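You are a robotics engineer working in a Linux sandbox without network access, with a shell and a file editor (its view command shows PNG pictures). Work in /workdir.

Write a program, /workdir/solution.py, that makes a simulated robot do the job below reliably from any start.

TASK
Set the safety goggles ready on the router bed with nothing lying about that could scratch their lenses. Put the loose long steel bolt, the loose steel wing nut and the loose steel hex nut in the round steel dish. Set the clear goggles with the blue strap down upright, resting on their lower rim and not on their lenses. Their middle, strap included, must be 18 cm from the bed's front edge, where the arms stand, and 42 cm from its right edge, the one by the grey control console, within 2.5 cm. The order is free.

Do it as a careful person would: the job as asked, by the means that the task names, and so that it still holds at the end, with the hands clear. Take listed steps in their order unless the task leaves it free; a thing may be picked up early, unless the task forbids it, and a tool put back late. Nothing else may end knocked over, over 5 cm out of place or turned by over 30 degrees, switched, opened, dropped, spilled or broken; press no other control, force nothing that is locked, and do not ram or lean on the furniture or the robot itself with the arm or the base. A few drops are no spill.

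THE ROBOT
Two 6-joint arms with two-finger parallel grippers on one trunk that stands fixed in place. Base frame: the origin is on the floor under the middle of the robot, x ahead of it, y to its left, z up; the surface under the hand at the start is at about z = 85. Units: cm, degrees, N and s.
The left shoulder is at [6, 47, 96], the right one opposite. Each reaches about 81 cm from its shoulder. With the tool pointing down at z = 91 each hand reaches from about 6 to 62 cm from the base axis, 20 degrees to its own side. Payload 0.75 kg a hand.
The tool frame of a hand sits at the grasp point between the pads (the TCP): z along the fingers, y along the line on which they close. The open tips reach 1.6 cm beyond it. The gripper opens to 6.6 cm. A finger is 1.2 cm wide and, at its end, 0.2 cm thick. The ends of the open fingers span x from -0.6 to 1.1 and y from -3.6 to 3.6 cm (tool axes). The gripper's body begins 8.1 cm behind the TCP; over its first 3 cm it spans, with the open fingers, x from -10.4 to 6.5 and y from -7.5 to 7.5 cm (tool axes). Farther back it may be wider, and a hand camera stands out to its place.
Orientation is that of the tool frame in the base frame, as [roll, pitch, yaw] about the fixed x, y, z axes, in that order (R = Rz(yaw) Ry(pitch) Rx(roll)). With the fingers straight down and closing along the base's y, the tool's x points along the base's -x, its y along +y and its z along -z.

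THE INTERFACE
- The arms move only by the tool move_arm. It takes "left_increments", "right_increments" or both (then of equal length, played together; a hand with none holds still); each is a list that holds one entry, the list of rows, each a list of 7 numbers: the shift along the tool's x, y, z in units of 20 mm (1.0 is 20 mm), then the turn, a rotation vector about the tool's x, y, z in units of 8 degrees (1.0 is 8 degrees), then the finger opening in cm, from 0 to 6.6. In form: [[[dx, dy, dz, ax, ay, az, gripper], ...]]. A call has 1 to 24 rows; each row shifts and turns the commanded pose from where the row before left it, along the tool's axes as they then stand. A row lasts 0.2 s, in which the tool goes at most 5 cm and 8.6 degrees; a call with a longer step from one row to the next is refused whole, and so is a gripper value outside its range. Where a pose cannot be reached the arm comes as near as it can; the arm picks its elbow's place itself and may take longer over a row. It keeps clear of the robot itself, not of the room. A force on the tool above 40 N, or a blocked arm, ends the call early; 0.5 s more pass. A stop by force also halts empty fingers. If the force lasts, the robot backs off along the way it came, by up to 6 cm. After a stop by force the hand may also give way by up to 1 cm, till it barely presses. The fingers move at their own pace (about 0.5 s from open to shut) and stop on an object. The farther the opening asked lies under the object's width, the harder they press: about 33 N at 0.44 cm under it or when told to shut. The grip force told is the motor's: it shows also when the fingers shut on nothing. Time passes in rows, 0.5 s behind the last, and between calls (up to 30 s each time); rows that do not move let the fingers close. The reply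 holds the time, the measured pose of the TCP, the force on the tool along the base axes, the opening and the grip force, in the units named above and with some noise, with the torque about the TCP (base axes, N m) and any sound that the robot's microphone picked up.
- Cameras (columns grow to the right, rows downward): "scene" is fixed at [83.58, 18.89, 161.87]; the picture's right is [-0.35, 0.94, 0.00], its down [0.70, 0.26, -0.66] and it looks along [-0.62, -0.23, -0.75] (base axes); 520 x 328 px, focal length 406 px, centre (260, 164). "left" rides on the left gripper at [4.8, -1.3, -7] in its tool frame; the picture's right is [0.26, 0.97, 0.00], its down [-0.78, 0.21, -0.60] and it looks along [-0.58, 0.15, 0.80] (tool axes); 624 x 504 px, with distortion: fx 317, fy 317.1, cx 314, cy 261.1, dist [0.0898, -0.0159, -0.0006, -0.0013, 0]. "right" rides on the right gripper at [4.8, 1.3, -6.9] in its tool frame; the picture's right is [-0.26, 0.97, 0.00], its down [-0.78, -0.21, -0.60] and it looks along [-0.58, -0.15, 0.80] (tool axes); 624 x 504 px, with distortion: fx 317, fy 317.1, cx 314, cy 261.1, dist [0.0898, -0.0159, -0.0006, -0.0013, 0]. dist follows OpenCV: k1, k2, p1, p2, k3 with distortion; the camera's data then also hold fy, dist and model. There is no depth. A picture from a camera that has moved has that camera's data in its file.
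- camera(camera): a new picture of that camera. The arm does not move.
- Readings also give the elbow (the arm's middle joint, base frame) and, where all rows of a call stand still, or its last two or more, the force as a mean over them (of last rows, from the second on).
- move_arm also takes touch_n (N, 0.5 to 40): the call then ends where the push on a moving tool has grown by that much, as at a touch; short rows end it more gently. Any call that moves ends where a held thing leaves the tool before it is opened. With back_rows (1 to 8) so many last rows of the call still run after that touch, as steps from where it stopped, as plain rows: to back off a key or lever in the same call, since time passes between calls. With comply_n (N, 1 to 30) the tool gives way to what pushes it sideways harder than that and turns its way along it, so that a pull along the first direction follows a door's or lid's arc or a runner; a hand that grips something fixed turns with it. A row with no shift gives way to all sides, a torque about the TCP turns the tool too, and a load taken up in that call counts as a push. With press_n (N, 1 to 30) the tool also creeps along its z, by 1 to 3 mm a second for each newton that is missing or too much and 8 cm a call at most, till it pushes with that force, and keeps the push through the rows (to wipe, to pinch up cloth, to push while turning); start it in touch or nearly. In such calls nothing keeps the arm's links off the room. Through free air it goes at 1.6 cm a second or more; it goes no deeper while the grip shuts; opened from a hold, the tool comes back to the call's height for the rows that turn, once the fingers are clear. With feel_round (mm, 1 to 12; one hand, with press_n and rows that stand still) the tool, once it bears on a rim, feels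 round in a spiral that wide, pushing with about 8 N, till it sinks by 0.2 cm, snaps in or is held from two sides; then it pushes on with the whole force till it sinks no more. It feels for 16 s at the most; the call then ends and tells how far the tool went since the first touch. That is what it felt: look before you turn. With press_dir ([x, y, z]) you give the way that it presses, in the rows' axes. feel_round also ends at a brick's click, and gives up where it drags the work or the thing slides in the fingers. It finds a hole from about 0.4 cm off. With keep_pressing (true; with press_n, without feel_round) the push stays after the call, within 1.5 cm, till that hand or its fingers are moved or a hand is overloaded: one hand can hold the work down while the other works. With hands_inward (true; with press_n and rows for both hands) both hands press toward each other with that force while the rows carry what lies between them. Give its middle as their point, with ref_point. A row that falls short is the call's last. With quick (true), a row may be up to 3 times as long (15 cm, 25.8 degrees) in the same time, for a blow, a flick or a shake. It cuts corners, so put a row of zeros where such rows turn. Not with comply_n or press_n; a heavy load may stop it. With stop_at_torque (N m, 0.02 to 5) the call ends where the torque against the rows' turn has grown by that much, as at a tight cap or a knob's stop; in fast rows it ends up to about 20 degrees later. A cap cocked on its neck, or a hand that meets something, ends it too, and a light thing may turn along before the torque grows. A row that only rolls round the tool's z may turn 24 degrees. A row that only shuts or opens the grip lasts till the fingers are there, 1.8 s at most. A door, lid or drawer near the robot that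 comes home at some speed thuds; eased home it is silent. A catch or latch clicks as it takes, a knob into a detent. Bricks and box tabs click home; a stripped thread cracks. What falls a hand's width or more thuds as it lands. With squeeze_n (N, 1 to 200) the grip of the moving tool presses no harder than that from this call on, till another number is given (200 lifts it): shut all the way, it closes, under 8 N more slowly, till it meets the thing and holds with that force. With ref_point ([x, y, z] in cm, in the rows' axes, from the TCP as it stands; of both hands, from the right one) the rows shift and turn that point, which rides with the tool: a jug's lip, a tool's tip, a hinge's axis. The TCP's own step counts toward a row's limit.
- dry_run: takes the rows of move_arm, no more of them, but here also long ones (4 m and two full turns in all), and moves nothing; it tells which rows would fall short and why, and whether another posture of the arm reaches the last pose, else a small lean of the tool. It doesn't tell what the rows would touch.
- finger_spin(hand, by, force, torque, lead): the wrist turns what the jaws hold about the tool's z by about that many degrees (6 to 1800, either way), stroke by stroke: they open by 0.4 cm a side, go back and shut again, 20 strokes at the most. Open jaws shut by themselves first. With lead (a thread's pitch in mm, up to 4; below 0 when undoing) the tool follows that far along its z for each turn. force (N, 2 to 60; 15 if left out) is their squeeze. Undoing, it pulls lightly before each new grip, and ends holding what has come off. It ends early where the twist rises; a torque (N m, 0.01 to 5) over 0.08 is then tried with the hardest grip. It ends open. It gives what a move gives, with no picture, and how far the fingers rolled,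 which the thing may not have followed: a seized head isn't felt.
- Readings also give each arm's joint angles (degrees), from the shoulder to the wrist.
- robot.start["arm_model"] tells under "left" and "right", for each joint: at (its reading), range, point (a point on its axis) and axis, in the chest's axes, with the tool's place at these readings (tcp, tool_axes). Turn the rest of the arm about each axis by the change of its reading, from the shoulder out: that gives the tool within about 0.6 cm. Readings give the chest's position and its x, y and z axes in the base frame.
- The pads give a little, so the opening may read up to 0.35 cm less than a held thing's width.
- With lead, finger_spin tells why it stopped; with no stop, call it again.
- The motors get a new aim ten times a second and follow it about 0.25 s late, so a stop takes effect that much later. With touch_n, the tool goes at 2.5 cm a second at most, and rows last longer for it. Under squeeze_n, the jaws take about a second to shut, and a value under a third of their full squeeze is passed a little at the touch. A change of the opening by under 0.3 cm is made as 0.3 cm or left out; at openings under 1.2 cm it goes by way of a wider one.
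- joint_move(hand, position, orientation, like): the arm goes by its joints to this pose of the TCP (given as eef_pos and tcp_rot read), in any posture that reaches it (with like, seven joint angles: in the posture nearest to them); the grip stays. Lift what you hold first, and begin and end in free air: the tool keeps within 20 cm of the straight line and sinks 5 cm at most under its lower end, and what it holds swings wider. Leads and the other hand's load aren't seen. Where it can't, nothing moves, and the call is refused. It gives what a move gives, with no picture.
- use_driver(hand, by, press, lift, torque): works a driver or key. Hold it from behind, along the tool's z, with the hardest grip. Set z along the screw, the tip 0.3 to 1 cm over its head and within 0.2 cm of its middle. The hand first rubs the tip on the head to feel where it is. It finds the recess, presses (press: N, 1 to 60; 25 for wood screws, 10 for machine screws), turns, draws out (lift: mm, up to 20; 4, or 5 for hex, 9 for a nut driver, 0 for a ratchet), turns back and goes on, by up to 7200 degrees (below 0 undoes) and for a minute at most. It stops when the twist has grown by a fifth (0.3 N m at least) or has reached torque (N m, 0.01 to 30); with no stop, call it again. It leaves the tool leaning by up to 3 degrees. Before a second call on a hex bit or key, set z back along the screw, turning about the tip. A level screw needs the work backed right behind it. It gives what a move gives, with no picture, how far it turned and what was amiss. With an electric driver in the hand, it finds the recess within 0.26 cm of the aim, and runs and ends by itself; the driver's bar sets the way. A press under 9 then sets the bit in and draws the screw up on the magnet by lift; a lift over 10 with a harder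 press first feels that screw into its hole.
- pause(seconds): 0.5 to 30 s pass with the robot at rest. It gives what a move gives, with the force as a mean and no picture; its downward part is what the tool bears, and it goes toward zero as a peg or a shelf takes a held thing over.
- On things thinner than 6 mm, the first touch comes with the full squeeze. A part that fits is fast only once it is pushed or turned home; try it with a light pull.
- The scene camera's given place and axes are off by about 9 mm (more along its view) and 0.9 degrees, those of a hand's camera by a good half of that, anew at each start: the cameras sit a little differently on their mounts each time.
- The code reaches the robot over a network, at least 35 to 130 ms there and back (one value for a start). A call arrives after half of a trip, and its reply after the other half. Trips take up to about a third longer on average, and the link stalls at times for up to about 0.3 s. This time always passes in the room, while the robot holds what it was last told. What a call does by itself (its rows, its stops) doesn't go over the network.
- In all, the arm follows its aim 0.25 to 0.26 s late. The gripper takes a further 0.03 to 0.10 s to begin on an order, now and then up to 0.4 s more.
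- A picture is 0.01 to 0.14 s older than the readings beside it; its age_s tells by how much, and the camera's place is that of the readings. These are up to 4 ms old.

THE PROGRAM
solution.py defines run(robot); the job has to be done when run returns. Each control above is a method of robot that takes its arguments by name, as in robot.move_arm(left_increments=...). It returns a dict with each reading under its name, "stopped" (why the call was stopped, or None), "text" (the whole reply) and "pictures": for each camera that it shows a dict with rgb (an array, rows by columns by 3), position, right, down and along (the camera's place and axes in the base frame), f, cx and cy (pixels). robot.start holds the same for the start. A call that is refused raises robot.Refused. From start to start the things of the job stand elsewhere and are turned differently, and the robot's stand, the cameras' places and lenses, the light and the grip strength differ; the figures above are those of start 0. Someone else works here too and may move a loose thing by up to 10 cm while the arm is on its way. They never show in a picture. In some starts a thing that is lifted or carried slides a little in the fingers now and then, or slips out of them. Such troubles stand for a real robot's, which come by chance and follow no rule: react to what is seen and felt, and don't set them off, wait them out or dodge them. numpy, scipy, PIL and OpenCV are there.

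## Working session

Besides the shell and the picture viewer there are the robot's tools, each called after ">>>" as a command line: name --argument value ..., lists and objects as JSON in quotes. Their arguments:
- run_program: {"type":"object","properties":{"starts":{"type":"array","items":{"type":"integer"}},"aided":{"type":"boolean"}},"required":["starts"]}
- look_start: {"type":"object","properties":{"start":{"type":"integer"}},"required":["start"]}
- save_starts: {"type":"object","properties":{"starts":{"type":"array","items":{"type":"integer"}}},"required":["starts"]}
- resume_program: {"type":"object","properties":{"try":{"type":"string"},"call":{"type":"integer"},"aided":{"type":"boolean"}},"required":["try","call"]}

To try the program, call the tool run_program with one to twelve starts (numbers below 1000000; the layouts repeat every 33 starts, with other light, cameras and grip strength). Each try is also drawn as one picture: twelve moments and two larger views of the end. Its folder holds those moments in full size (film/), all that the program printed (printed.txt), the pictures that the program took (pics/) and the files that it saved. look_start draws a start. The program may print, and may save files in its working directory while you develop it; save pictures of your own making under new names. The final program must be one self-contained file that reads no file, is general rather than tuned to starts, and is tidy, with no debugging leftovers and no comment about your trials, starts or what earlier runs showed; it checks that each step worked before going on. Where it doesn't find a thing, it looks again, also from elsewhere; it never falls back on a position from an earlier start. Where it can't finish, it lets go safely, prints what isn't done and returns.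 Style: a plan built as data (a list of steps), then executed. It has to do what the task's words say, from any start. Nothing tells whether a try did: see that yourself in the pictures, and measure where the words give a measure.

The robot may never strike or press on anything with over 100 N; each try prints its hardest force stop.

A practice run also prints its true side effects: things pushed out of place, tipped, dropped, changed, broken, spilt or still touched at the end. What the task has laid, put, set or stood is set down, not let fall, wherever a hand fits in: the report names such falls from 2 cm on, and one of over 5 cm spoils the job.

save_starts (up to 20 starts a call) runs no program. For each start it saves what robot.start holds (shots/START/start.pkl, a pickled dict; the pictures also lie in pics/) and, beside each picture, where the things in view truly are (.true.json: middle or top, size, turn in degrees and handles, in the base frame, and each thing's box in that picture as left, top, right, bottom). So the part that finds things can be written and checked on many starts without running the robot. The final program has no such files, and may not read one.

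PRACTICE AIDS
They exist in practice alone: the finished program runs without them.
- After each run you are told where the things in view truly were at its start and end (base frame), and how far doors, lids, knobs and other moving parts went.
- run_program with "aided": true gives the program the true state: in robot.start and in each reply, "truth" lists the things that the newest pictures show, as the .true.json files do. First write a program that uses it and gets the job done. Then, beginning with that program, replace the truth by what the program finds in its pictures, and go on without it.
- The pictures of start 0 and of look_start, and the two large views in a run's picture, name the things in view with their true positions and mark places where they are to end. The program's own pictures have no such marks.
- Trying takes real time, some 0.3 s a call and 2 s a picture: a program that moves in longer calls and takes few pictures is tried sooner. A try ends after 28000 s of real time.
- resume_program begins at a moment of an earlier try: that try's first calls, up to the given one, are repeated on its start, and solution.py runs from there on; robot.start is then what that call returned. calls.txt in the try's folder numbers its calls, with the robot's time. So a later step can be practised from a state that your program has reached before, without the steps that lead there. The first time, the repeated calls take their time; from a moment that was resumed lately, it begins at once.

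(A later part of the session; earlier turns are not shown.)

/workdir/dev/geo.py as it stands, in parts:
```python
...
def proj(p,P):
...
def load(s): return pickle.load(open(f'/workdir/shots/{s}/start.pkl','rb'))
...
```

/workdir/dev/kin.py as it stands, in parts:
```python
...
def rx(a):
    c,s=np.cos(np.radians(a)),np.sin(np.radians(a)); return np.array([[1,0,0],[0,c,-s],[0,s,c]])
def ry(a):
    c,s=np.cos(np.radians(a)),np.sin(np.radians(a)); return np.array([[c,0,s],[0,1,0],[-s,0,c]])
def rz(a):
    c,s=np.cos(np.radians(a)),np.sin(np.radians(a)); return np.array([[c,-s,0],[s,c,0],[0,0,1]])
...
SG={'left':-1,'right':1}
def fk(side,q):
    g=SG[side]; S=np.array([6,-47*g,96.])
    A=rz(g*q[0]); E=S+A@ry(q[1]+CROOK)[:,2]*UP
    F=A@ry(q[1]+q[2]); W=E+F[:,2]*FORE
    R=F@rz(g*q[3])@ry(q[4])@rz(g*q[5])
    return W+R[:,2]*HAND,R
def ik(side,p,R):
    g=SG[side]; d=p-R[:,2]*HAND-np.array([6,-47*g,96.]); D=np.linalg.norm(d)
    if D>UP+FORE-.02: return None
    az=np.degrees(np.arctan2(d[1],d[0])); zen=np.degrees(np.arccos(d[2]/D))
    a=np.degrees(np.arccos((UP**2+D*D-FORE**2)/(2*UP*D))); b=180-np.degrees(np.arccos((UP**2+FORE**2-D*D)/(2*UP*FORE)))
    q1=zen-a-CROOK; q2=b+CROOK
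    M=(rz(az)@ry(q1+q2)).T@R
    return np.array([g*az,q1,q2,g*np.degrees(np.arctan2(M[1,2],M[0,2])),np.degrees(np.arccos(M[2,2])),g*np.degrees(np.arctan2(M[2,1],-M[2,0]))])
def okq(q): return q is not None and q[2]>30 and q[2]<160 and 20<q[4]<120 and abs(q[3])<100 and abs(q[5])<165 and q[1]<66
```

View /workdir/dev/mos0.png

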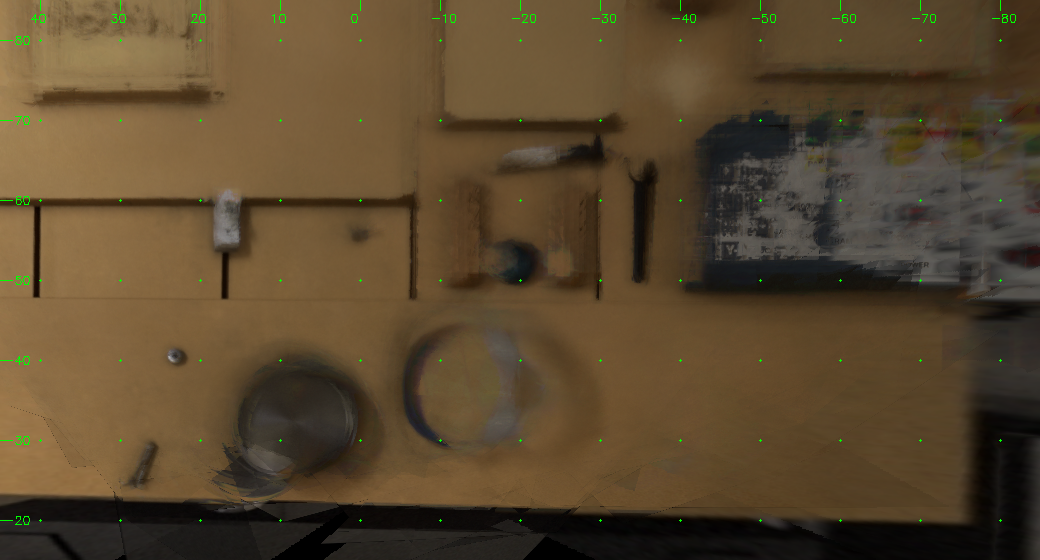

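```bash
cd /workdir/dev && cat > e3.py <<'E'
from geo import *; from kin import *
from scipy.spatial.transform import Rotation as Rot
from scipy.optimize import least_squares
np.set_printoptions(precision=2,suppress=True,linewidth=200)
rv=lambda v:Rot.from_rotvec(v,degrees=True).as_matrix()
for s in(0,9,6):
  st,log=pickle.load(open(f'../runs/005_start{s}/log.pkl','rb'))
  C,R,X,cnt=pickle.load(open(f'ba{s}.pkl','rb'))
  for side in SG:
    D=[]
    for i,r in enumerate(log):
        if r['cam']!=side: continue
        p=r['pictures'][side];l=r['last'];Rt=Rot.from_euler('xyz',l[side+'_tcp_rot'],degrees=True).as_matrix();pt=np.array(l[side+'_eef_pos'])
        q=ik(side,pt,Rt)
        D.append((q,Rt.T@(p['position']-pt),Rot.from_matrix(Rt.T@np.c_[p['right'],p['down'],p['along']]).as_matrix(),C[i],R[i],ik(side,*r['cmd'])-q))
    def res(x,mode):
        o=[]
        for q,mp,mR,c,Rc,lag in D:
            p0,R0=fk(side,q)
            if mode=='j': p,Rt=fk(side,q+x[:6])
            if mode=='rot': p,Rt=p0,fk(side,q+x[:6])[1]
            if mode=='sep': p,Rt=fk(side,q+x[19:25])[0],fk(side,q+x[:6])[1]
            if mode=='jl': p,Rt=fk(side,q+x[:6]+x[19:25]*(q-[40,15,75,0,90,30])/50)
            if mode=='jb': p,Rt=fk(side,q+x[:6]+x[19:25]*np.sign(lag-[.1,-.7,.5,-.2,-.8,.2]))
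            cm=p+Rt@(mp+x[6:9]);Rm=Rt@rv(x[9:12])@mR
            G=rv(x[12:15]);ct=G@(c-[45,0,85])*(1+x[18]/100)+[45,0,85]+x[15:18]
            o.append(np.r_[cm-ct,Rot.from_matrix(Rm@(G@Rc).T).as_rotvec(degrees=True)])
        return np.array(o)
    for mode in('j','rot','sep','jl','jb'):
        r=least_squares(lambda x:np.r_[(res(x,mode)/[.1,.1,.1,.2,.2,.2]).ravel(),x[:6]/3,x[6:9]/.3,x[9:12]/.3,x[12:19]/2,x[19:]/2],np.zeros(25),loss='soft_l1')
        print(s,side,mode,'rms',res(r.x,mode).std(0),'dq',r.x[:6],'mnt',r.x[6:9],'g',r.x[12:19],r.x[19:] if mode not in('j','rot') else '')
E
python3 e3.py
```

```text
0 left j rms [0.07 0.08 0.06 0.14 0.12 0.08] dq [ 0.33  0.48  0.61 -0.37 -0.02 -1.55] mnt [-0.12 -0.44  0.18] g [ 0.7   0.88  0.48 -0.4  -0.06 -1.17 -0.13] 
0 left rot rms [0.09 0.09 0.07 0.14 0.13 0.08] dq [ 0.12  0.32  0.32 -0.39  0.12 -1.65] mnt [-0.08 -0.41  0.1 ] g [ 0.48  0.57  0.6  -0.07 -0.08 -0.34  0.04] 
0 left sep rms [0.07 0.08 0.06 0.14 0.12 0.08] dq [ 0.16  0.5   0.5  -0.42  0.07 -1.65] mnt [-0.12 -0.45  0.19] g [ 0.76  0.86  0.57 -0.36 -0.04 -1.4  -0.1 ] [ 0.21  0.57  0.83 -0.1  -0.18  0.  ]
0 left jl rms [0.07 0.08 0.05 0.12 0.11 0.07] dq [ 0.35  0.64  0.84 -0.37 -0.26 -1.52] mnt [-0.14 -0.44  0.15] g [ 0.86  1.07  0.5  -0.48  0.08 -1.32 -0.7 ] [-0.39 -0.3  -0.36 -0.3  -0.16 -0.03]
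0 left jb rms [0.07 0.08 0.06 0.13 0.12 0.08] dq [ 0.32  0.44  0.62 -0.39 -0.03 -1.54] mnt [-0.13 -0.44  0.19] g [ 0.69  0.89  0.5  -0.4  -0.05 -1.16 -0.18] [ 0.01  0.03 -0.   -0.04 -0.02 -0.  ]
0 right j rms [0.05 0.07 0.12 0.11 0.14 0.06] dq [-1.61  0.21  0.24  3.91  1.76 -3.6 ] mnt [-0.24 -0.49  0.81] g [ 0.61  0.74  0.36 -0.35  0.05 -0.8   0.58] 
0 right rot rms [0.17 0.2  0.26 0.11 0.19 0.06] dq [-1.43  0.21  0.21  4.12  1.69 -3.32] mnt [-0.12 -0.32  1.01] g [ 0.95  0.75  0.28  0.24  0.97 -1.03  2.44] 
0 right sep rms [0.05 0.08 0.11 0.11 0.14 0.06] dq [-1.22  0.24  0.24  3.94  1.71 -3.59] mnt [-0.24 -0.47  0.81] g [ 0.65  0.75  0.75 -0.72  0.31 -0.74  0.53] [-1.06  0.3   0.05  3.58  2.08  0.  ]
0 right jl rms [0.05 0.07 0.11 0.11 0.14 0.06] dq [-1.63  0.22  0.24  3.94  1.74 -3.66] mnt [-0.24 -0.49  0.79] g [ 0.64  0.77  0.39 -0.36  0.06 -0.8   0.58] [-0.01 -0.25 -0.04 -0.09  0.08 -0.02]
0 right jb rms [0.05 0.07 0.12 0.11 0.13 0.05] dq [-1.61  0.2   0.26  3.91  1.75 -3.59] mnt [-0.24 -0.49  0.81] g [ 0.61  0.74  0.35 -0.35  0.04 -0.81  0.58] [-0.    0.01  0.01 -0.01  0.01  0.02]
9 left j rms [0.05 0.08 0.07 0.12 0.1  0.1 ] dq [-0.35 -0.45  0.26  2.23 -0.8   1.68] mnt [ 0.34 -0.18 -0.09] g [ 0.79  0.89  0.34 -0.55 -0.01 -0.4   0.65] 
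9 left rot rms [0.09 0.09 0.18 0.12 0.09 0.09] dq [-0.95 -0.15 -0.15  2.28 -0.65  1.7 ] mnt [ 0.31 -0.28 -0.01] g [ 0.73  0.97  0.94 -0.26  0.42 -0.59  0.32] 
9 left sep rms [0.04 0.08 0.07 0.12 0.09 0.09] dq [-0.43 -0.13 -0.13  2.21 -0.7   1.55] mnt [ 0.35 -0.2  -0.08] g [ 0.83  0.88  0.29 -0.64 -0.13 -0.58  0.72] [-0.19 -0.4   0.45  2.23 -0.99  0.  ]
9 left jl rms [0.05 0.08 0.07 0.12 0.08 0.08] dq [-0.3  -0.6   0.5   2.19 -0.85  1.79] mnt [ 0.32 -0.18 -0.11] g [ 0.87  0.92  0.34 -0.65  0.1  -0.36  0.36] [-0.09 -0.12 -0.27 -0.13 -0.05  0.07]
9 left jb rms [0.05 0.08 0.07 0.12 0.09 0.1 ] dq [-0.34 -0.47  0.29  2.23 -0.8   1.68] mnt [ 0.34 -0.18 -0.1 ] g [ 0.79  0.89  0.34 -0.57 -0.   -0.4   0.64] [-0.01  0.01  0.02 -0.02  0.02  0.  ]
9 right j rms [0.04 0.05 0.07 0.07 0.08 0.04] dq [-1.89  0.04  0.26  4.82  0.39  2.83] mnt [-0.48 -0.29  0.99] g [ 0.02  1.14  0.21 -0.36  0.36 -1.14  0.34] 
9 right rot rms [0.2  0.17 0.33 0.08 0.12 0.06] dq [-1.98  0.12  0.12  4.97  0.34  3.12] mnt [-0.43 -0.11  1.32] g [ 0.31  1.14 -0.14  0.03  0.77 -1.51  1.24] 
9 right sep rms [0.04 0.04 0.07 0.07 0.08 0.04] dq [-1.37  0.14  0.14  4.82  0.38  2.86] mnt [-0.5  -0.29  0.99] g [ 0.01  1.14  0.7  -0.81  0.62 -1.17  0.21] [-1.32  0.23  0.1   4.65  0.79  0.  ]
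9 right jl rms [0.04 0.04 0.07 0.07 0.09 0.04] dq [-1.87  0.07  0.27  4.8   0.38  2.88] mnt [-0.48 -0.29  1.02] g [-0.01  1.17  0.19 -0.36  0.36 -1.22  0.37] [-0.    0.17  0.06 -0.04  0.03  0.01]
9 right jb rms [0.04 0.04 0.06 0.07 0.1  0.04] dq [-1.89 -0.02  0.29  4.84  0.39  2.84] mnt [-0.49 -0.29  0.99] g [ 0.04  1.15  0.21 -0.38  0.35 -1.11  0.29] [ 0.01  0.04 -0.   -0.01 -0.    0.  ]
6 left j rms [0.04 0.05 0.06 0.07 0.07 0.04] dq [ 0.76 -0.22 -0.09 -1.27 -1.51  6.03] mnt [-0.16 -0.47 -0.14] g [-0.39 -0.39  0.84  0.15 -0.94  0.72 -0.67] 
6 left rot rms [0.05 0.07 0.13 0.07 0.07 0.04] dq [ 0.35 -0.13 -0.13 -1.31 -1.44  5.98] mnt [-0.21 -0.46 -0.2 ] g [-0.28 -0.35  1.21 -0.08 -0.26  0.68 -1.53] 
6 left sep rms [0.03 0.05 0.06 0.07 0.07 0.03] dq [ 0.54 -0.17 -0.17 -1.29 -1.46  6.01] mnt [-0.15 -0.46 -0.14] g [-0.36 -0.4   1.05  0.32 -0.79  0.62 -0.66] [ 0.48 -0.17 -0.   -1.08 -1.55  0.  ]
6 left jl rms [0.04 0.05 0.06 0.08 0.06 0.03] dq [ 0.76 -0.27  0.02 -1.28 -1.5   6.06] mnt [-0.16 -0.46 -0.12] g [-0.33 -0.34  0.85  0.1  -0.87  0.67 -0.76] [-0.02  0.01 -0.11 -0.1  -0.11  0.02]
6 left jb rms [0.04 0.05 0.06 0.07 0.07 0.03] dq [ 0.76 -0.26 -0.05 -1.25 -1.52  6.03] mnt [-0.17 -0.46 -0.12] g [-0.39 -0.39  0.84  0.14 -0.93  0.72 -0.71] [ 0.01  0.02 -0.01 -0.01 -0.02  0.02]
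6 right j rms [0.03 0.05 0.05 0.07 0.08 0.05] dq [-0.64 -0.28 -0.08  0.29  1.63 -0.04] mnt [-0.27 -0.34 -0.41] g [-0.53 -0.5   0.78 -0.26 -1.15  0.75 -1.18] 
6 right rot rms [0.08 0.07 0.1  0.07 0.08 0.05] dq [ 0.02 -0.1  -0.1   0.33  1.55 -0.03] mnt [-0.2  -0.33 -0.31] g [-0.54 -0.36  1.44 -0.26 -0.22  0.07  0.07] 
6 right sep rms [0.03 0.05 0.05 0.06 0.08 0.05] dq [-0.44 -0.16 -0.16  0.31  1.59 -0.04] mnt [-0.26 -0.33 -0.4 ] g [-0.5  -0.5   0.98 -0.38 -0.95  0.81 -1.07] [-0.43 -0.42 -0.04  0.27  1.38  0.  ]
6 right jl rms [0.03 0.05 0.04 0.06 0.08 0.04] dq [-0.64 -0.39  0.04  0.28  1.61 -0.02] mnt [-0.27 -0.34 -0.41] g [-0.54 -0.5   0.78 -0.3  -1.21  0.8  -1.32] [-0.01 -0.07 -0.14 -0.   -0.11  0.01]
6 right jb rms [0.03 0.05 0.05 0.07 0.08 0.05] dq [-0.64 -0.29 -0.1   0.29  1.65 -0.04] mnt [-0.26 -0.34 -0.41] g [-0.53 -0.5   0.78 -0.26 -1.15  0.76 -1.18] [ 0.    0.01  0.02 -0.01 -0.01 -0.01]
```

```bash
cd /workdir/dev && cat > e4.py <<'E'
from geo import *; from kin import *
from scipy.spatial.transform import Rotation as Rot
np.set_printoptions(precision=4,suppress=True,linewidth=200)
rows=[]
for s in(0,6):
  st,log=pickle.load(open(f'../runs/005_start{s}/log.pkl','rb'))
  row=[]
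  for side in SG:
    L=[r for r in log if r['cam']==side]
    m=np.percentile([r['pictures'][side]['rgb'] for r in L],70,axis=0)
    mp=[];mR=[]
    for r in L:
        p=r['pictures'][side];l=r['last'];Rt=Rot.from_euler('xyz',l[side+'_tcp_rot'],degrees=True).as_matrix();pt=np.array(l[side+'_eef_pos'])
        mp.append(Rt.T@(p['position']-pt));mR.append(Rt.T@np.c_[p['right'],p['down'],p['along']])
    print(side,np.mean(mp,0),np.std(mp,0),np.mean(mR,0).T.ravel())
    p=st['pictures'][side];Rt=Rot.from_euler('xyz',st[side+'_tcp_rot'],degrees=True).as_matrix();print('  start',Rt.T@(p['position']-st[side+'_eef_pos']))
    mR=np.mean(mR,0);cam=dict(p,position=np.mean(mp,0),right=mR[:,0],down=mR[:,1],along=mR[:,2])
    im=(255*(m/255)**.5).astype(np.uint8)[...,::-1]; im=cv2.resize(im[130:330,130:500],None,fx=2.4,fy=2.4)
    for y in(-3.3,3.3):
        for x,z in((.6,1.6),(-.6,1.6),(1.1,0),(-.6,0)):
            u=(proj(cam,[x,y,z])-130)*2.4; cv2.circle(im,(int(u[0]),int(u[1])),2,(0,0,255),-1)
    row.append(im)
  rows.append(np.hstack(row))
cv2.imwrite('m.png',np.vstack(rows))
E
python3 e4.py
```

```text
left [ 4.7617 -1.2172 -6.8183] [0.0119 0.0146 0.0157] [ 0.2549  0.967   0.0009 -0.7755  0.205  -0.5971 -0.5776  0.1516  0.8022]
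  start [ 4.7556 -1.2166 -6.8501]
right [ 4.8286  1.3941 -7.0591] [0.0185 0.0153 0.0159] [-0.257   0.9664  0.0009 -0.7757 -0.2057 -0.5966 -0.5764 -0.154   0.8025]
  start [ 4.8146  1.3963 -7.0482]
left [ 4.7643 -1.2159 -6.8135] [0.0162 0.0128 0.0163] [ 0.2549  0.967  -0.0004 -0.776   0.2044 -0.5966 -0.5768  0.1524  0.8025]
  start [ 4.7675 -1.227  -6.8024]
right [ 4.8195  1.3984 -7.0568] [0.0141 0.0131 0.015 ] [-0.2571  0.9664 -0.0003 -0.7754 -0.2065 -0.5968 -0.5768 -0.1533  0.8024]
  start [ 4.8144  1.3945 -7.0599]
```

View /workdir/dev/m.png

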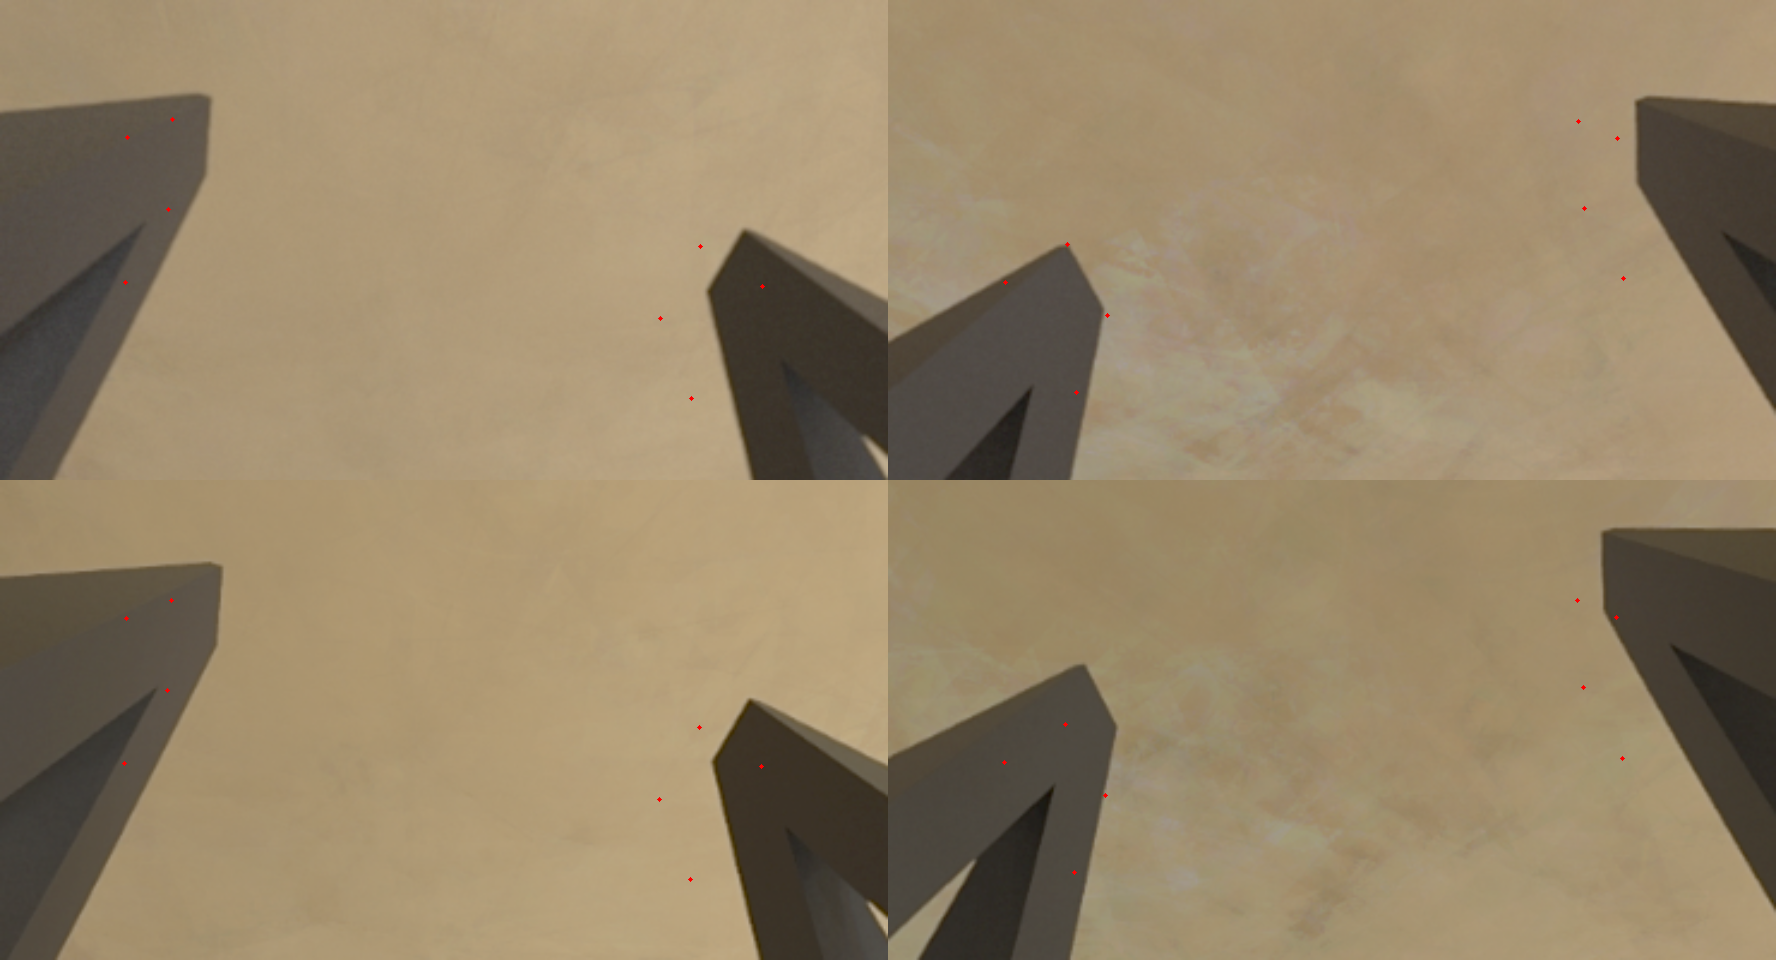

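```bash
cd /workdir/dev && cat > e5.py <<'E'
from geo import *; from kin import *
import time
from scipy.spatial.transform import Rotation as Rot
from scipy.optimize import least_squares
np.set_printoptions(precision=2,suppress=True,linewidth=200)
rv=lambda v:Rot.from_rotvec(v,degrees=True).as_matrix()
def norm(p,uv):
    K=np.array([[p['f'],0,p['cx']],[0,p['fy'],p['cy']],[0,0,1]])
    return cv2.undistortPoints(np.float64(uv).reshape(-1,1,2),K,np.array(p['dist'])).reshape(-1,2)
h=lambda a:np.c_[a,np.ones(len(a))]
for s in(0,9,6):
  st,log=pickle.load(open(f'../runs/005_start{s}/log.pkl','rb'))
  F,M=pickle.load(open(f'match{s}.pkl','rb'))
  Q=[];mnt={};tips={}
  for r in log:
    side=r['cam'];p=r['pictures'][side];l=r['last'];Rt=Rot.from_euler('xyz',l[side+'_tcp_rot'],degrees=True).as_matrix();pt=np.array(l[side+'_eef_pos'])
    Rc=Rot.from_matrix(np.c_[p['right'],p['down'],p['along']]).as_matrix()
    mp,mR=mnt.setdefault(side,(Rt.T@(p['position']-pt),Rt.T@Rc))
    Rt=Rc@mR.T;Q.append(ik(side,p['position']-Rt@mp,Rt))
  for side in SG:
    m=np.percentile([r['pictures'][side]['rgb'][...,0] for r in log if r['cam']==side],70,axis=0)<80
    v,u=np.nonzero(m[100:330]);d=h(norm(p,np.c_[u,v+100]+.5));mp,mR=mnt[side];w=d@mR.T;P=mp+w*((1.6-mp[2])/w[:,2:])
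    tips[side]=np.array([d[np.argmax(np.where(P[:,1]*g>0,P[:,0]-abs(P[:,1]),-99))] for g in(-1,1)])[:,:2]
  def solve(ids,usetip=True):
    I=[];J=[];A=[];B=[]
    for (i,j),m in M.items():
        if i in ids and j in ids: I+=[i]*len(m);J+=[j]*len(m);A.append(F[i][m[:,0]]);B.append(F[j][m[:,1]])
    A=h(np.vstack(A));B=h(np.vstack(B));A/=np.linalg.norm(A,axis=1)[:,None];B/=np.linalg.norm(B,axis=1)[:,None]
    def res(x,sc):
        x=x.reshape(2,12);C=np.zeros((52,3));R=np.zeros((52,3,3));T=[];mm={}
        for k,side in enumerate(SG):
            mm[side]=mp,mR=mnt[side][0]+x[k,6:9],rv(x[k,9:])@mnt[side][1]
            v=(np.array([[.6,-3.3,1.6],[.6,3.3,1.6]])-mp)@mR;T.append((v[:,:2]/v[:,2:]-tips[side])*317)
        for i in ids:
            side=log[i]['cam'];p,Rt=fk(side,Q[i]+x[int(side=='right'),:6]);C[i]=p+Rt@mm[side][0];R[i]=Rt@mm[side][1]
        a=np.einsum('nij,nj->ni',R[I],A);b=np.einsum('nij,nj->ni',R[J],B);t=C[J]-C[I]
        na,nb=np.cross(t,a),np.cross(t,b);e=317*(na*b).sum(1)/np.sqrt((na**2).sum(1)+(nb**2).sum(1))
        if sc is None: return np.median(abs(e)),len(e),np.ravel(T)
        return np.r_[np.sign(e)*np.sqrt(np.log1p((e/sc)**2))*.5,np.ravel(T)*(1 if usetip else 0),(x/[1,.4,.5,3,1.5,3,.4,.4,.5,.35,.35,.35]).ravel()]
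    x=np.zeros(24)
    for sc in(10,3,.7): x=least_squares(res,x,args=(sc,),max_nfev=15).x
    return x.reshape(2,12),res(x,None)
  x,i=solve(range(52),False);print(s,'notip\n',x,i)
  x,i=solve(range(52));print('tip\n',x,i)
  rng=np.random.default_rng(0)
  def tcp(x): return np.array([fk(sd,ik(sd,np.array(p,float),np.diag([-1.,1,-1]))+x[int(sd=='right'),:6])[0] for sd,p in(('left',[30,25,87]),('left',[48,10,87]),('right',[40,-20,87]),('right',[25,-70,87]))])
  for n in(6,9,12):
    E=[tcp(solve(list(rng.choice(26,n,replace=False))+list(26+rng.choice(26,n,replace=False)))[0])-tcp(x) for k in range(6)]
    print(n,np.sqrt(np.mean(np.square(E),(0,1))),np.abs(E).max().round(2))
E
time python3 e5.py
```

```text
0 notip
 [[ 0.32  0.16  0.52 -0.37  0.2  -1.57 -0.08 -0.46  0.07 -0.47 -0.55  0.05]
 [-1.68  0.33  0.12  3.9   1.88 -3.49 -0.19 -0.49  0.75 -0.25  0.27 -0.02]] (np.float64(0.26214509233241057), 14254, array([-1.06,  7.82, -4.08,  4.95,  4.36,  5.44,  2.25,  8.79]))
tip
 [[ 0.29  0.19  0.57 -0.37  0.15 -1.73 -0.2  -0.49  0.01 -0.44 -0.37 -0.15]
 [-1.66  0.39  0.17  3.91  1.83 -3.77 -0.34 -0.46  0.67 -0.26  0.47  0.27]] (np.float64(0.28209339569708214), 14254, array([ 0.13,  3.77, -2.91,  2.12,  2.94,  1.68,  0.68,  3.39]))
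6 [0.4  0.43 0.24] 0.98
9 [0.32 0.35 0.11] 0.95
12 [0.19 0.21 0.06] 0.71
9 notip
 [[-0.54 -0.14 -0.01  2.26 -0.66  1.73  0.34 -0.18 -0.06  0.36 -0.19 -0.02]
 [-2.24 -0.27  0.29  4.81  0.41  2.85 -0.47 -0.31  1.01  0.1   0.02  0.05]] (np.float64(0.27448836928236586), 14378, array([-1.68,  8.61, -4.16,  5.53,  2.62,  8.29,  1.23, 11.64]))
tip
 [[-0.56 -0.08  0.03  2.26 -0.71  1.55  0.18 -0.22 -0.15  0.38  0.02 -0.25]
 [-2.26 -0.17  0.35  4.82  0.34  2.52 -0.64 -0.29  0.9   0.07  0.28  0.36]] (np.float64(0.3037884881780861), 14378, array([ 0.08,  3.52, -2.63,  1.74,  1.68,  3.37, -0.15,  4.74]))
6 [0.52 0.57 0.21] 1.3
9 [0.47 0.51 0.15] 1.18
12 [0.21 0.23 0.12] 0.72
6 notip
 [[ 1.05 -0.13 -0.22 -1.27 -1.43  6.04 -0.16 -0.47 -0.11  0.11 -0.43 -0.05]
 [-0.73 -0.28 -0.02  0.29  1.57  0.05 -0.26 -0.38 -0.43  0.26 -0.26  0.02]] (np.float64(0.22870131276681543), 14817, array([-0.6 ,  8.55, -4.21,  6.21,  4.64,  6.64,  0.65,  8.54]))
tip
 [[ 1.02 -0.15 -0.13 -1.27 -1.49  5.95 -0.3  -0.48 -0.18  0.16 -0.24 -0.17]
 [-0.74 -0.22  0.01  0.3   1.52 -0.03 -0.4  -0.37 -0.51  0.24 -0.07  0.1 ]] (np.float64(0.2551680281028819), 14817, array([ 0.62,  4.18, -2.78,  2.85,  3.61,  2.93, -0.41,  4.05]))
6 [0.2  0.3  0.17] 0.84
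9 [0.3  0.32 0.14] 0.91
12 [0.18 0.2  0.12] 0.71
real	1m21.723s
user	2m27.768s
sys	0m0.308s
```

```bash
cd /workdir/dev && cat > opt.py <<'E'
from geo import *; from kin import *
import itertools
from scipy.spatial.transform import Rotation as Rot
np.set_printoptions(precision=2,suppress=True,linewidth=200)
rv=lambda v:Rot.from_rotvec(v,degrees=True).as_matrix()
DOWN=np.diag([-1.,1,-1])
st,log=pickle.load(open('../runs/005_start0/log.pkl','rb'))
X=pickle.load(open('ba0.pkl','rb'))[2]
rng=np.random.default_rng(0)
ims=[]
for side in SG:
    g=-SG[side]
    free=cv2.erode((np.percentile([r['pictures'][side]['rgb'][...,0] for r in log if r['cam']==side],70,axis=0)>80).astype(np.uint8),np.ones((51,51)),borderValue=0)>0
    p=st['pictures'][side];Rt=Rot.from_euler('xyz',st[side+'_tcp_rot'],degrees=True).as_matrix();mp=Rt.T@(p['position']-st[side+'_eef_pos']);mR=Rt.T@np.c_[p['right'],p['down'],p['along']]
    ys=np.arange(-12,50,2.) if g>0 else np.arange(-86,16,2.)
    G=np.array([(x,y,85) for x in np.arange(21,65,2.) for y in ys])
    W=np.where((G[:,0]>48)&(G[:,1]<-20),0,1.)*np.where((G[:,1]<-40)&(G[:,1]>-60)&(G[:,0]>30),.4,1)
    def vis(cam,P):
        u=np.round(proj(cam,P)).astype(int);ok=(u[:,0]>=0)&(u[:,0]<624)&(u[:,1]>=0)&(u[:,1]<504);ok[ok]=free[u[ok,1],u[ok,0]]
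        d=cam['position']-P;D=np.linalg.norm(d,axis=1);return ok*np.clip((d[:,2]/D)**2*(38/D)**2,0,1)
    C=[]
    while len(C)<2500:
        c=(rng.integers(22,54),int(g*rng.integers(2,45 if g>0 else 80)),rng.integers(101,122),10*rng.integers(-16,17),5*rng.integers(-3,8),5*rng.integers(-4,5))
        R=rz(c[3])@ry(c[4])@rx(c[5])@DOWN;q=ik(side,np.array(c[:3],float),R)
        if not okq(q) or abs(q[3])>60 or abs(q[5])>150 or q[1]>55 or q[1]<-25 or q[4]>118: continue
        Rc=R@mR;cam=dict(p,position=c[:3]+R@mp,right=Rc[:,0],down=Rc[:,1],along=Rc[:,2])
        nf=vis(cam,X).sum()
        J=np.zeros((6,18))
        for j in range(12):
            x=np.zeros(12);x[j]=.01;pp,RR=fk(side,q+x[:6]);J[:,j]=np.r_[pp+RR@(mp+x[6:9])-cam['position'],Rot.from_matrix(RR@rv(x[9:])@mR@Rc.T).as_rotvec(degrees=True)]*100
        J[:3,12:15]=np.eye(3);J[3:,15:]=np.eye(3);J[:3,15:]=np.cross(np.eye(3),cam['position']-[45,0,85]).T*np.pi/180
        J/=np.array([.1]*3+[.15]*3)[:,None]
        C.append((c,q,vis(cam,G),J.T@J*np.clip((nf-60)/250,0,1),nf))
    P0=np.diag(1/np.array([.1,.4,.5,3,1.5,3,.07,.07,.1,.35,.35,.35]+[5]*6)**2)
    T=[]
    for t in([(30,25),(48,15),(42,35)] if g>0 else[(40,-15),(25,-70),(48,-10)]):
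        q=ik(side,np.array([*t,87.]),DOWN);J=np.zeros((3,18))
        for j in range(6): J[:,j]=(fk(side,q+.01*np.eye(6)[j])[0]-[*t,87])*100
        J[:,12:15]=np.eye(3);J[:,15:]=np.cross(np.eye(3),np.array([*t,87])-[45,0,85]).T*np.pi/180;T.append(J)
    T=np.vstack(T)
    def sc(S):
        cov=sum(C[i][2] for i in S);e=np.sqrt(np.trace(T@np.linalg.solve(P0+sum(C[i][3] for i in S),T.T))/9)
        return (W*np.exp(-cov)).sum()/W.sum()+e*.7,e
    S=list(range(10))
    for it in range(3):
        for k in range(10): S[k]=min((i for i in range(len(C)) if i not in S[:k]+S[k+1:]),key=lambda i:sc(S[:k]+[i]+S[k+1:])[0])
    print(side,sc(S))
    D=np.array([[np.abs((C[i][1]-C[j][1])*[2,1,1,1,1,1]).max() for j in S] for i in S])
    best=min((list(rng.permutation(10)) for _ in range(60000)),key=lambda o:D[o[:-1],o[1:]].sum())
    for k in best: print(tuple(map(int,C[S[k]][0])),C[S[k]][1].round(),int(C[S[k]][4]))
    print(np.round(sum(C[i][2] for i in S).reshape(-1,len(ys))[::-3,::-3]).astype(int))
E
time python3 opt.py
```

```text
left (np.float64(0.1296363112098132), np.float64(0.08868834857316582))
(29, 10, 112, -150, 35, 5) [ 73.  15.  66. -36. 100. -84.] 208
(40, 7, 115, -150, 35, 10) [  62.   33.   32.  -36.  102. -103.] 318
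(37, 12, 115, 150, 30, -15) [  60.   10.   67.  -28.   85. -148.] 294
(53, 38, 117, -120, 10, 10) [  14.   24.   34.   -7.  109. -110.] 246
(39, 43, 115, -160, 30, -5) [  20.  -18.   97.  -23.   82. -139.] 50
(38, 26, 114, -140, 20, -5) [  44.    7.   68.  -21.  107. -101.] 195
(26, 42, 110, -10, 10, -10) [  5. -22. 106.  10. 107.  -2.] 6
(51, 38, 115, 90, 35, -15) [-3.  9. 70. 35. 86. 94.] 216
(48, 9, 106, 50, 35, -20) [30. 31. 54. 37. 80. 85.] 385
(30, 5, 120, 80, 20, -15) [ 60.  16.  44.   1.  95. 143.] 158
[[1 3 3 2 3 3 2 1 1 1 1]
 [2 3 3 4 3 4 4 3 2 2 1]
 [2 3 3 3 3 5 4 3 4 3 2]
 [3 4 4 3 5 5 4 4 4 3 2]
 [3 4 3 3 4 4 4 5 4 3 2]
 [2 4 3 3 4 3 4 6 4 3 2]
 [2 3 2 2 4 3 4 4 4 3 2]
 [1 2 2 2 2 2 2 2 3 1 1]]
right (np.float64(0.17854864020384303), np.float64(0.09061656828586058))
(37, -6, 113, 160, 30, -15) [  63.   18.   58.  -27.   84. -103.] 309
(32, -9, 116, 150, 35, 0) [ 70.  28.  37. -39. 116. -98.] 314
(48, -64, 114, -130, 35, -5) [-37.  20.  54.  37. 106. 102.] 328
(35, -49, 115, -110, 30, 15) [-24. -24. 103.  30.  87.  92.] 262
(51, -12, 113, -100, 30, 20) [ 36.  21.  54.   5.  69. 141.] 630
(34, -6, 120, -90, 35, 10) [ 50.   9.  58.  13.  79. 145.] 217
(42, -10, 108, -10, 30, 20) [ 33.  41.  31.  38. 111.  61.] 384
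(32, -33, 109, 0, 25, -5) [ 25.   4.  84.   6. 118.  25.] 126
(33, -62, 115, 80, 30, 15) [-11.  -2.  81. -32. 114. -96.] 0
(35, -76, 109, 80, 20, 20) [ -33.   16.   67.  -27.  107. -115.] 0
[[1 1 2 2 2 1 1 1 0 0 1 1 1 1 0 0 0]
 [1 2 2 3 2 1 1 1 1 1 1 1 1 0 0 0 0]
 [1 2 3 3 3 3 3 2 2 2 2 2 1 1 1 1 1]
 [1 2 3 3 3 4 3 3 2 2 2 2 2 2 1 2 2]
 [2 3 4 4 3 2 3 3 3 2 2 3 3 3 2 2 3]
 [2 3 4 4 3 3 2 4 3 3 2 2 3 3 3 3 2]
 [1 2 3 3 3 3 3 2 3 2 2 3 3 3 2 2 2]
 [1 2 1 2 2 1 2 2 2 2 2 2 2 2 2 2 1]]/workdir/dev/opt.py:19: RuntimeWarning: invalid value encountered in cast
  u=np.round(proj(cam,P)).astype(int);ok=(u[:,0]>=0)&(u[:,0]<624)&(u[:,1]>=0)&(u[:,1]<504);ok[ok]=free[u[ok,1],u[ok,0]]

real	0m15.524s
user	0m15.544s
sys	0m0.116s
```

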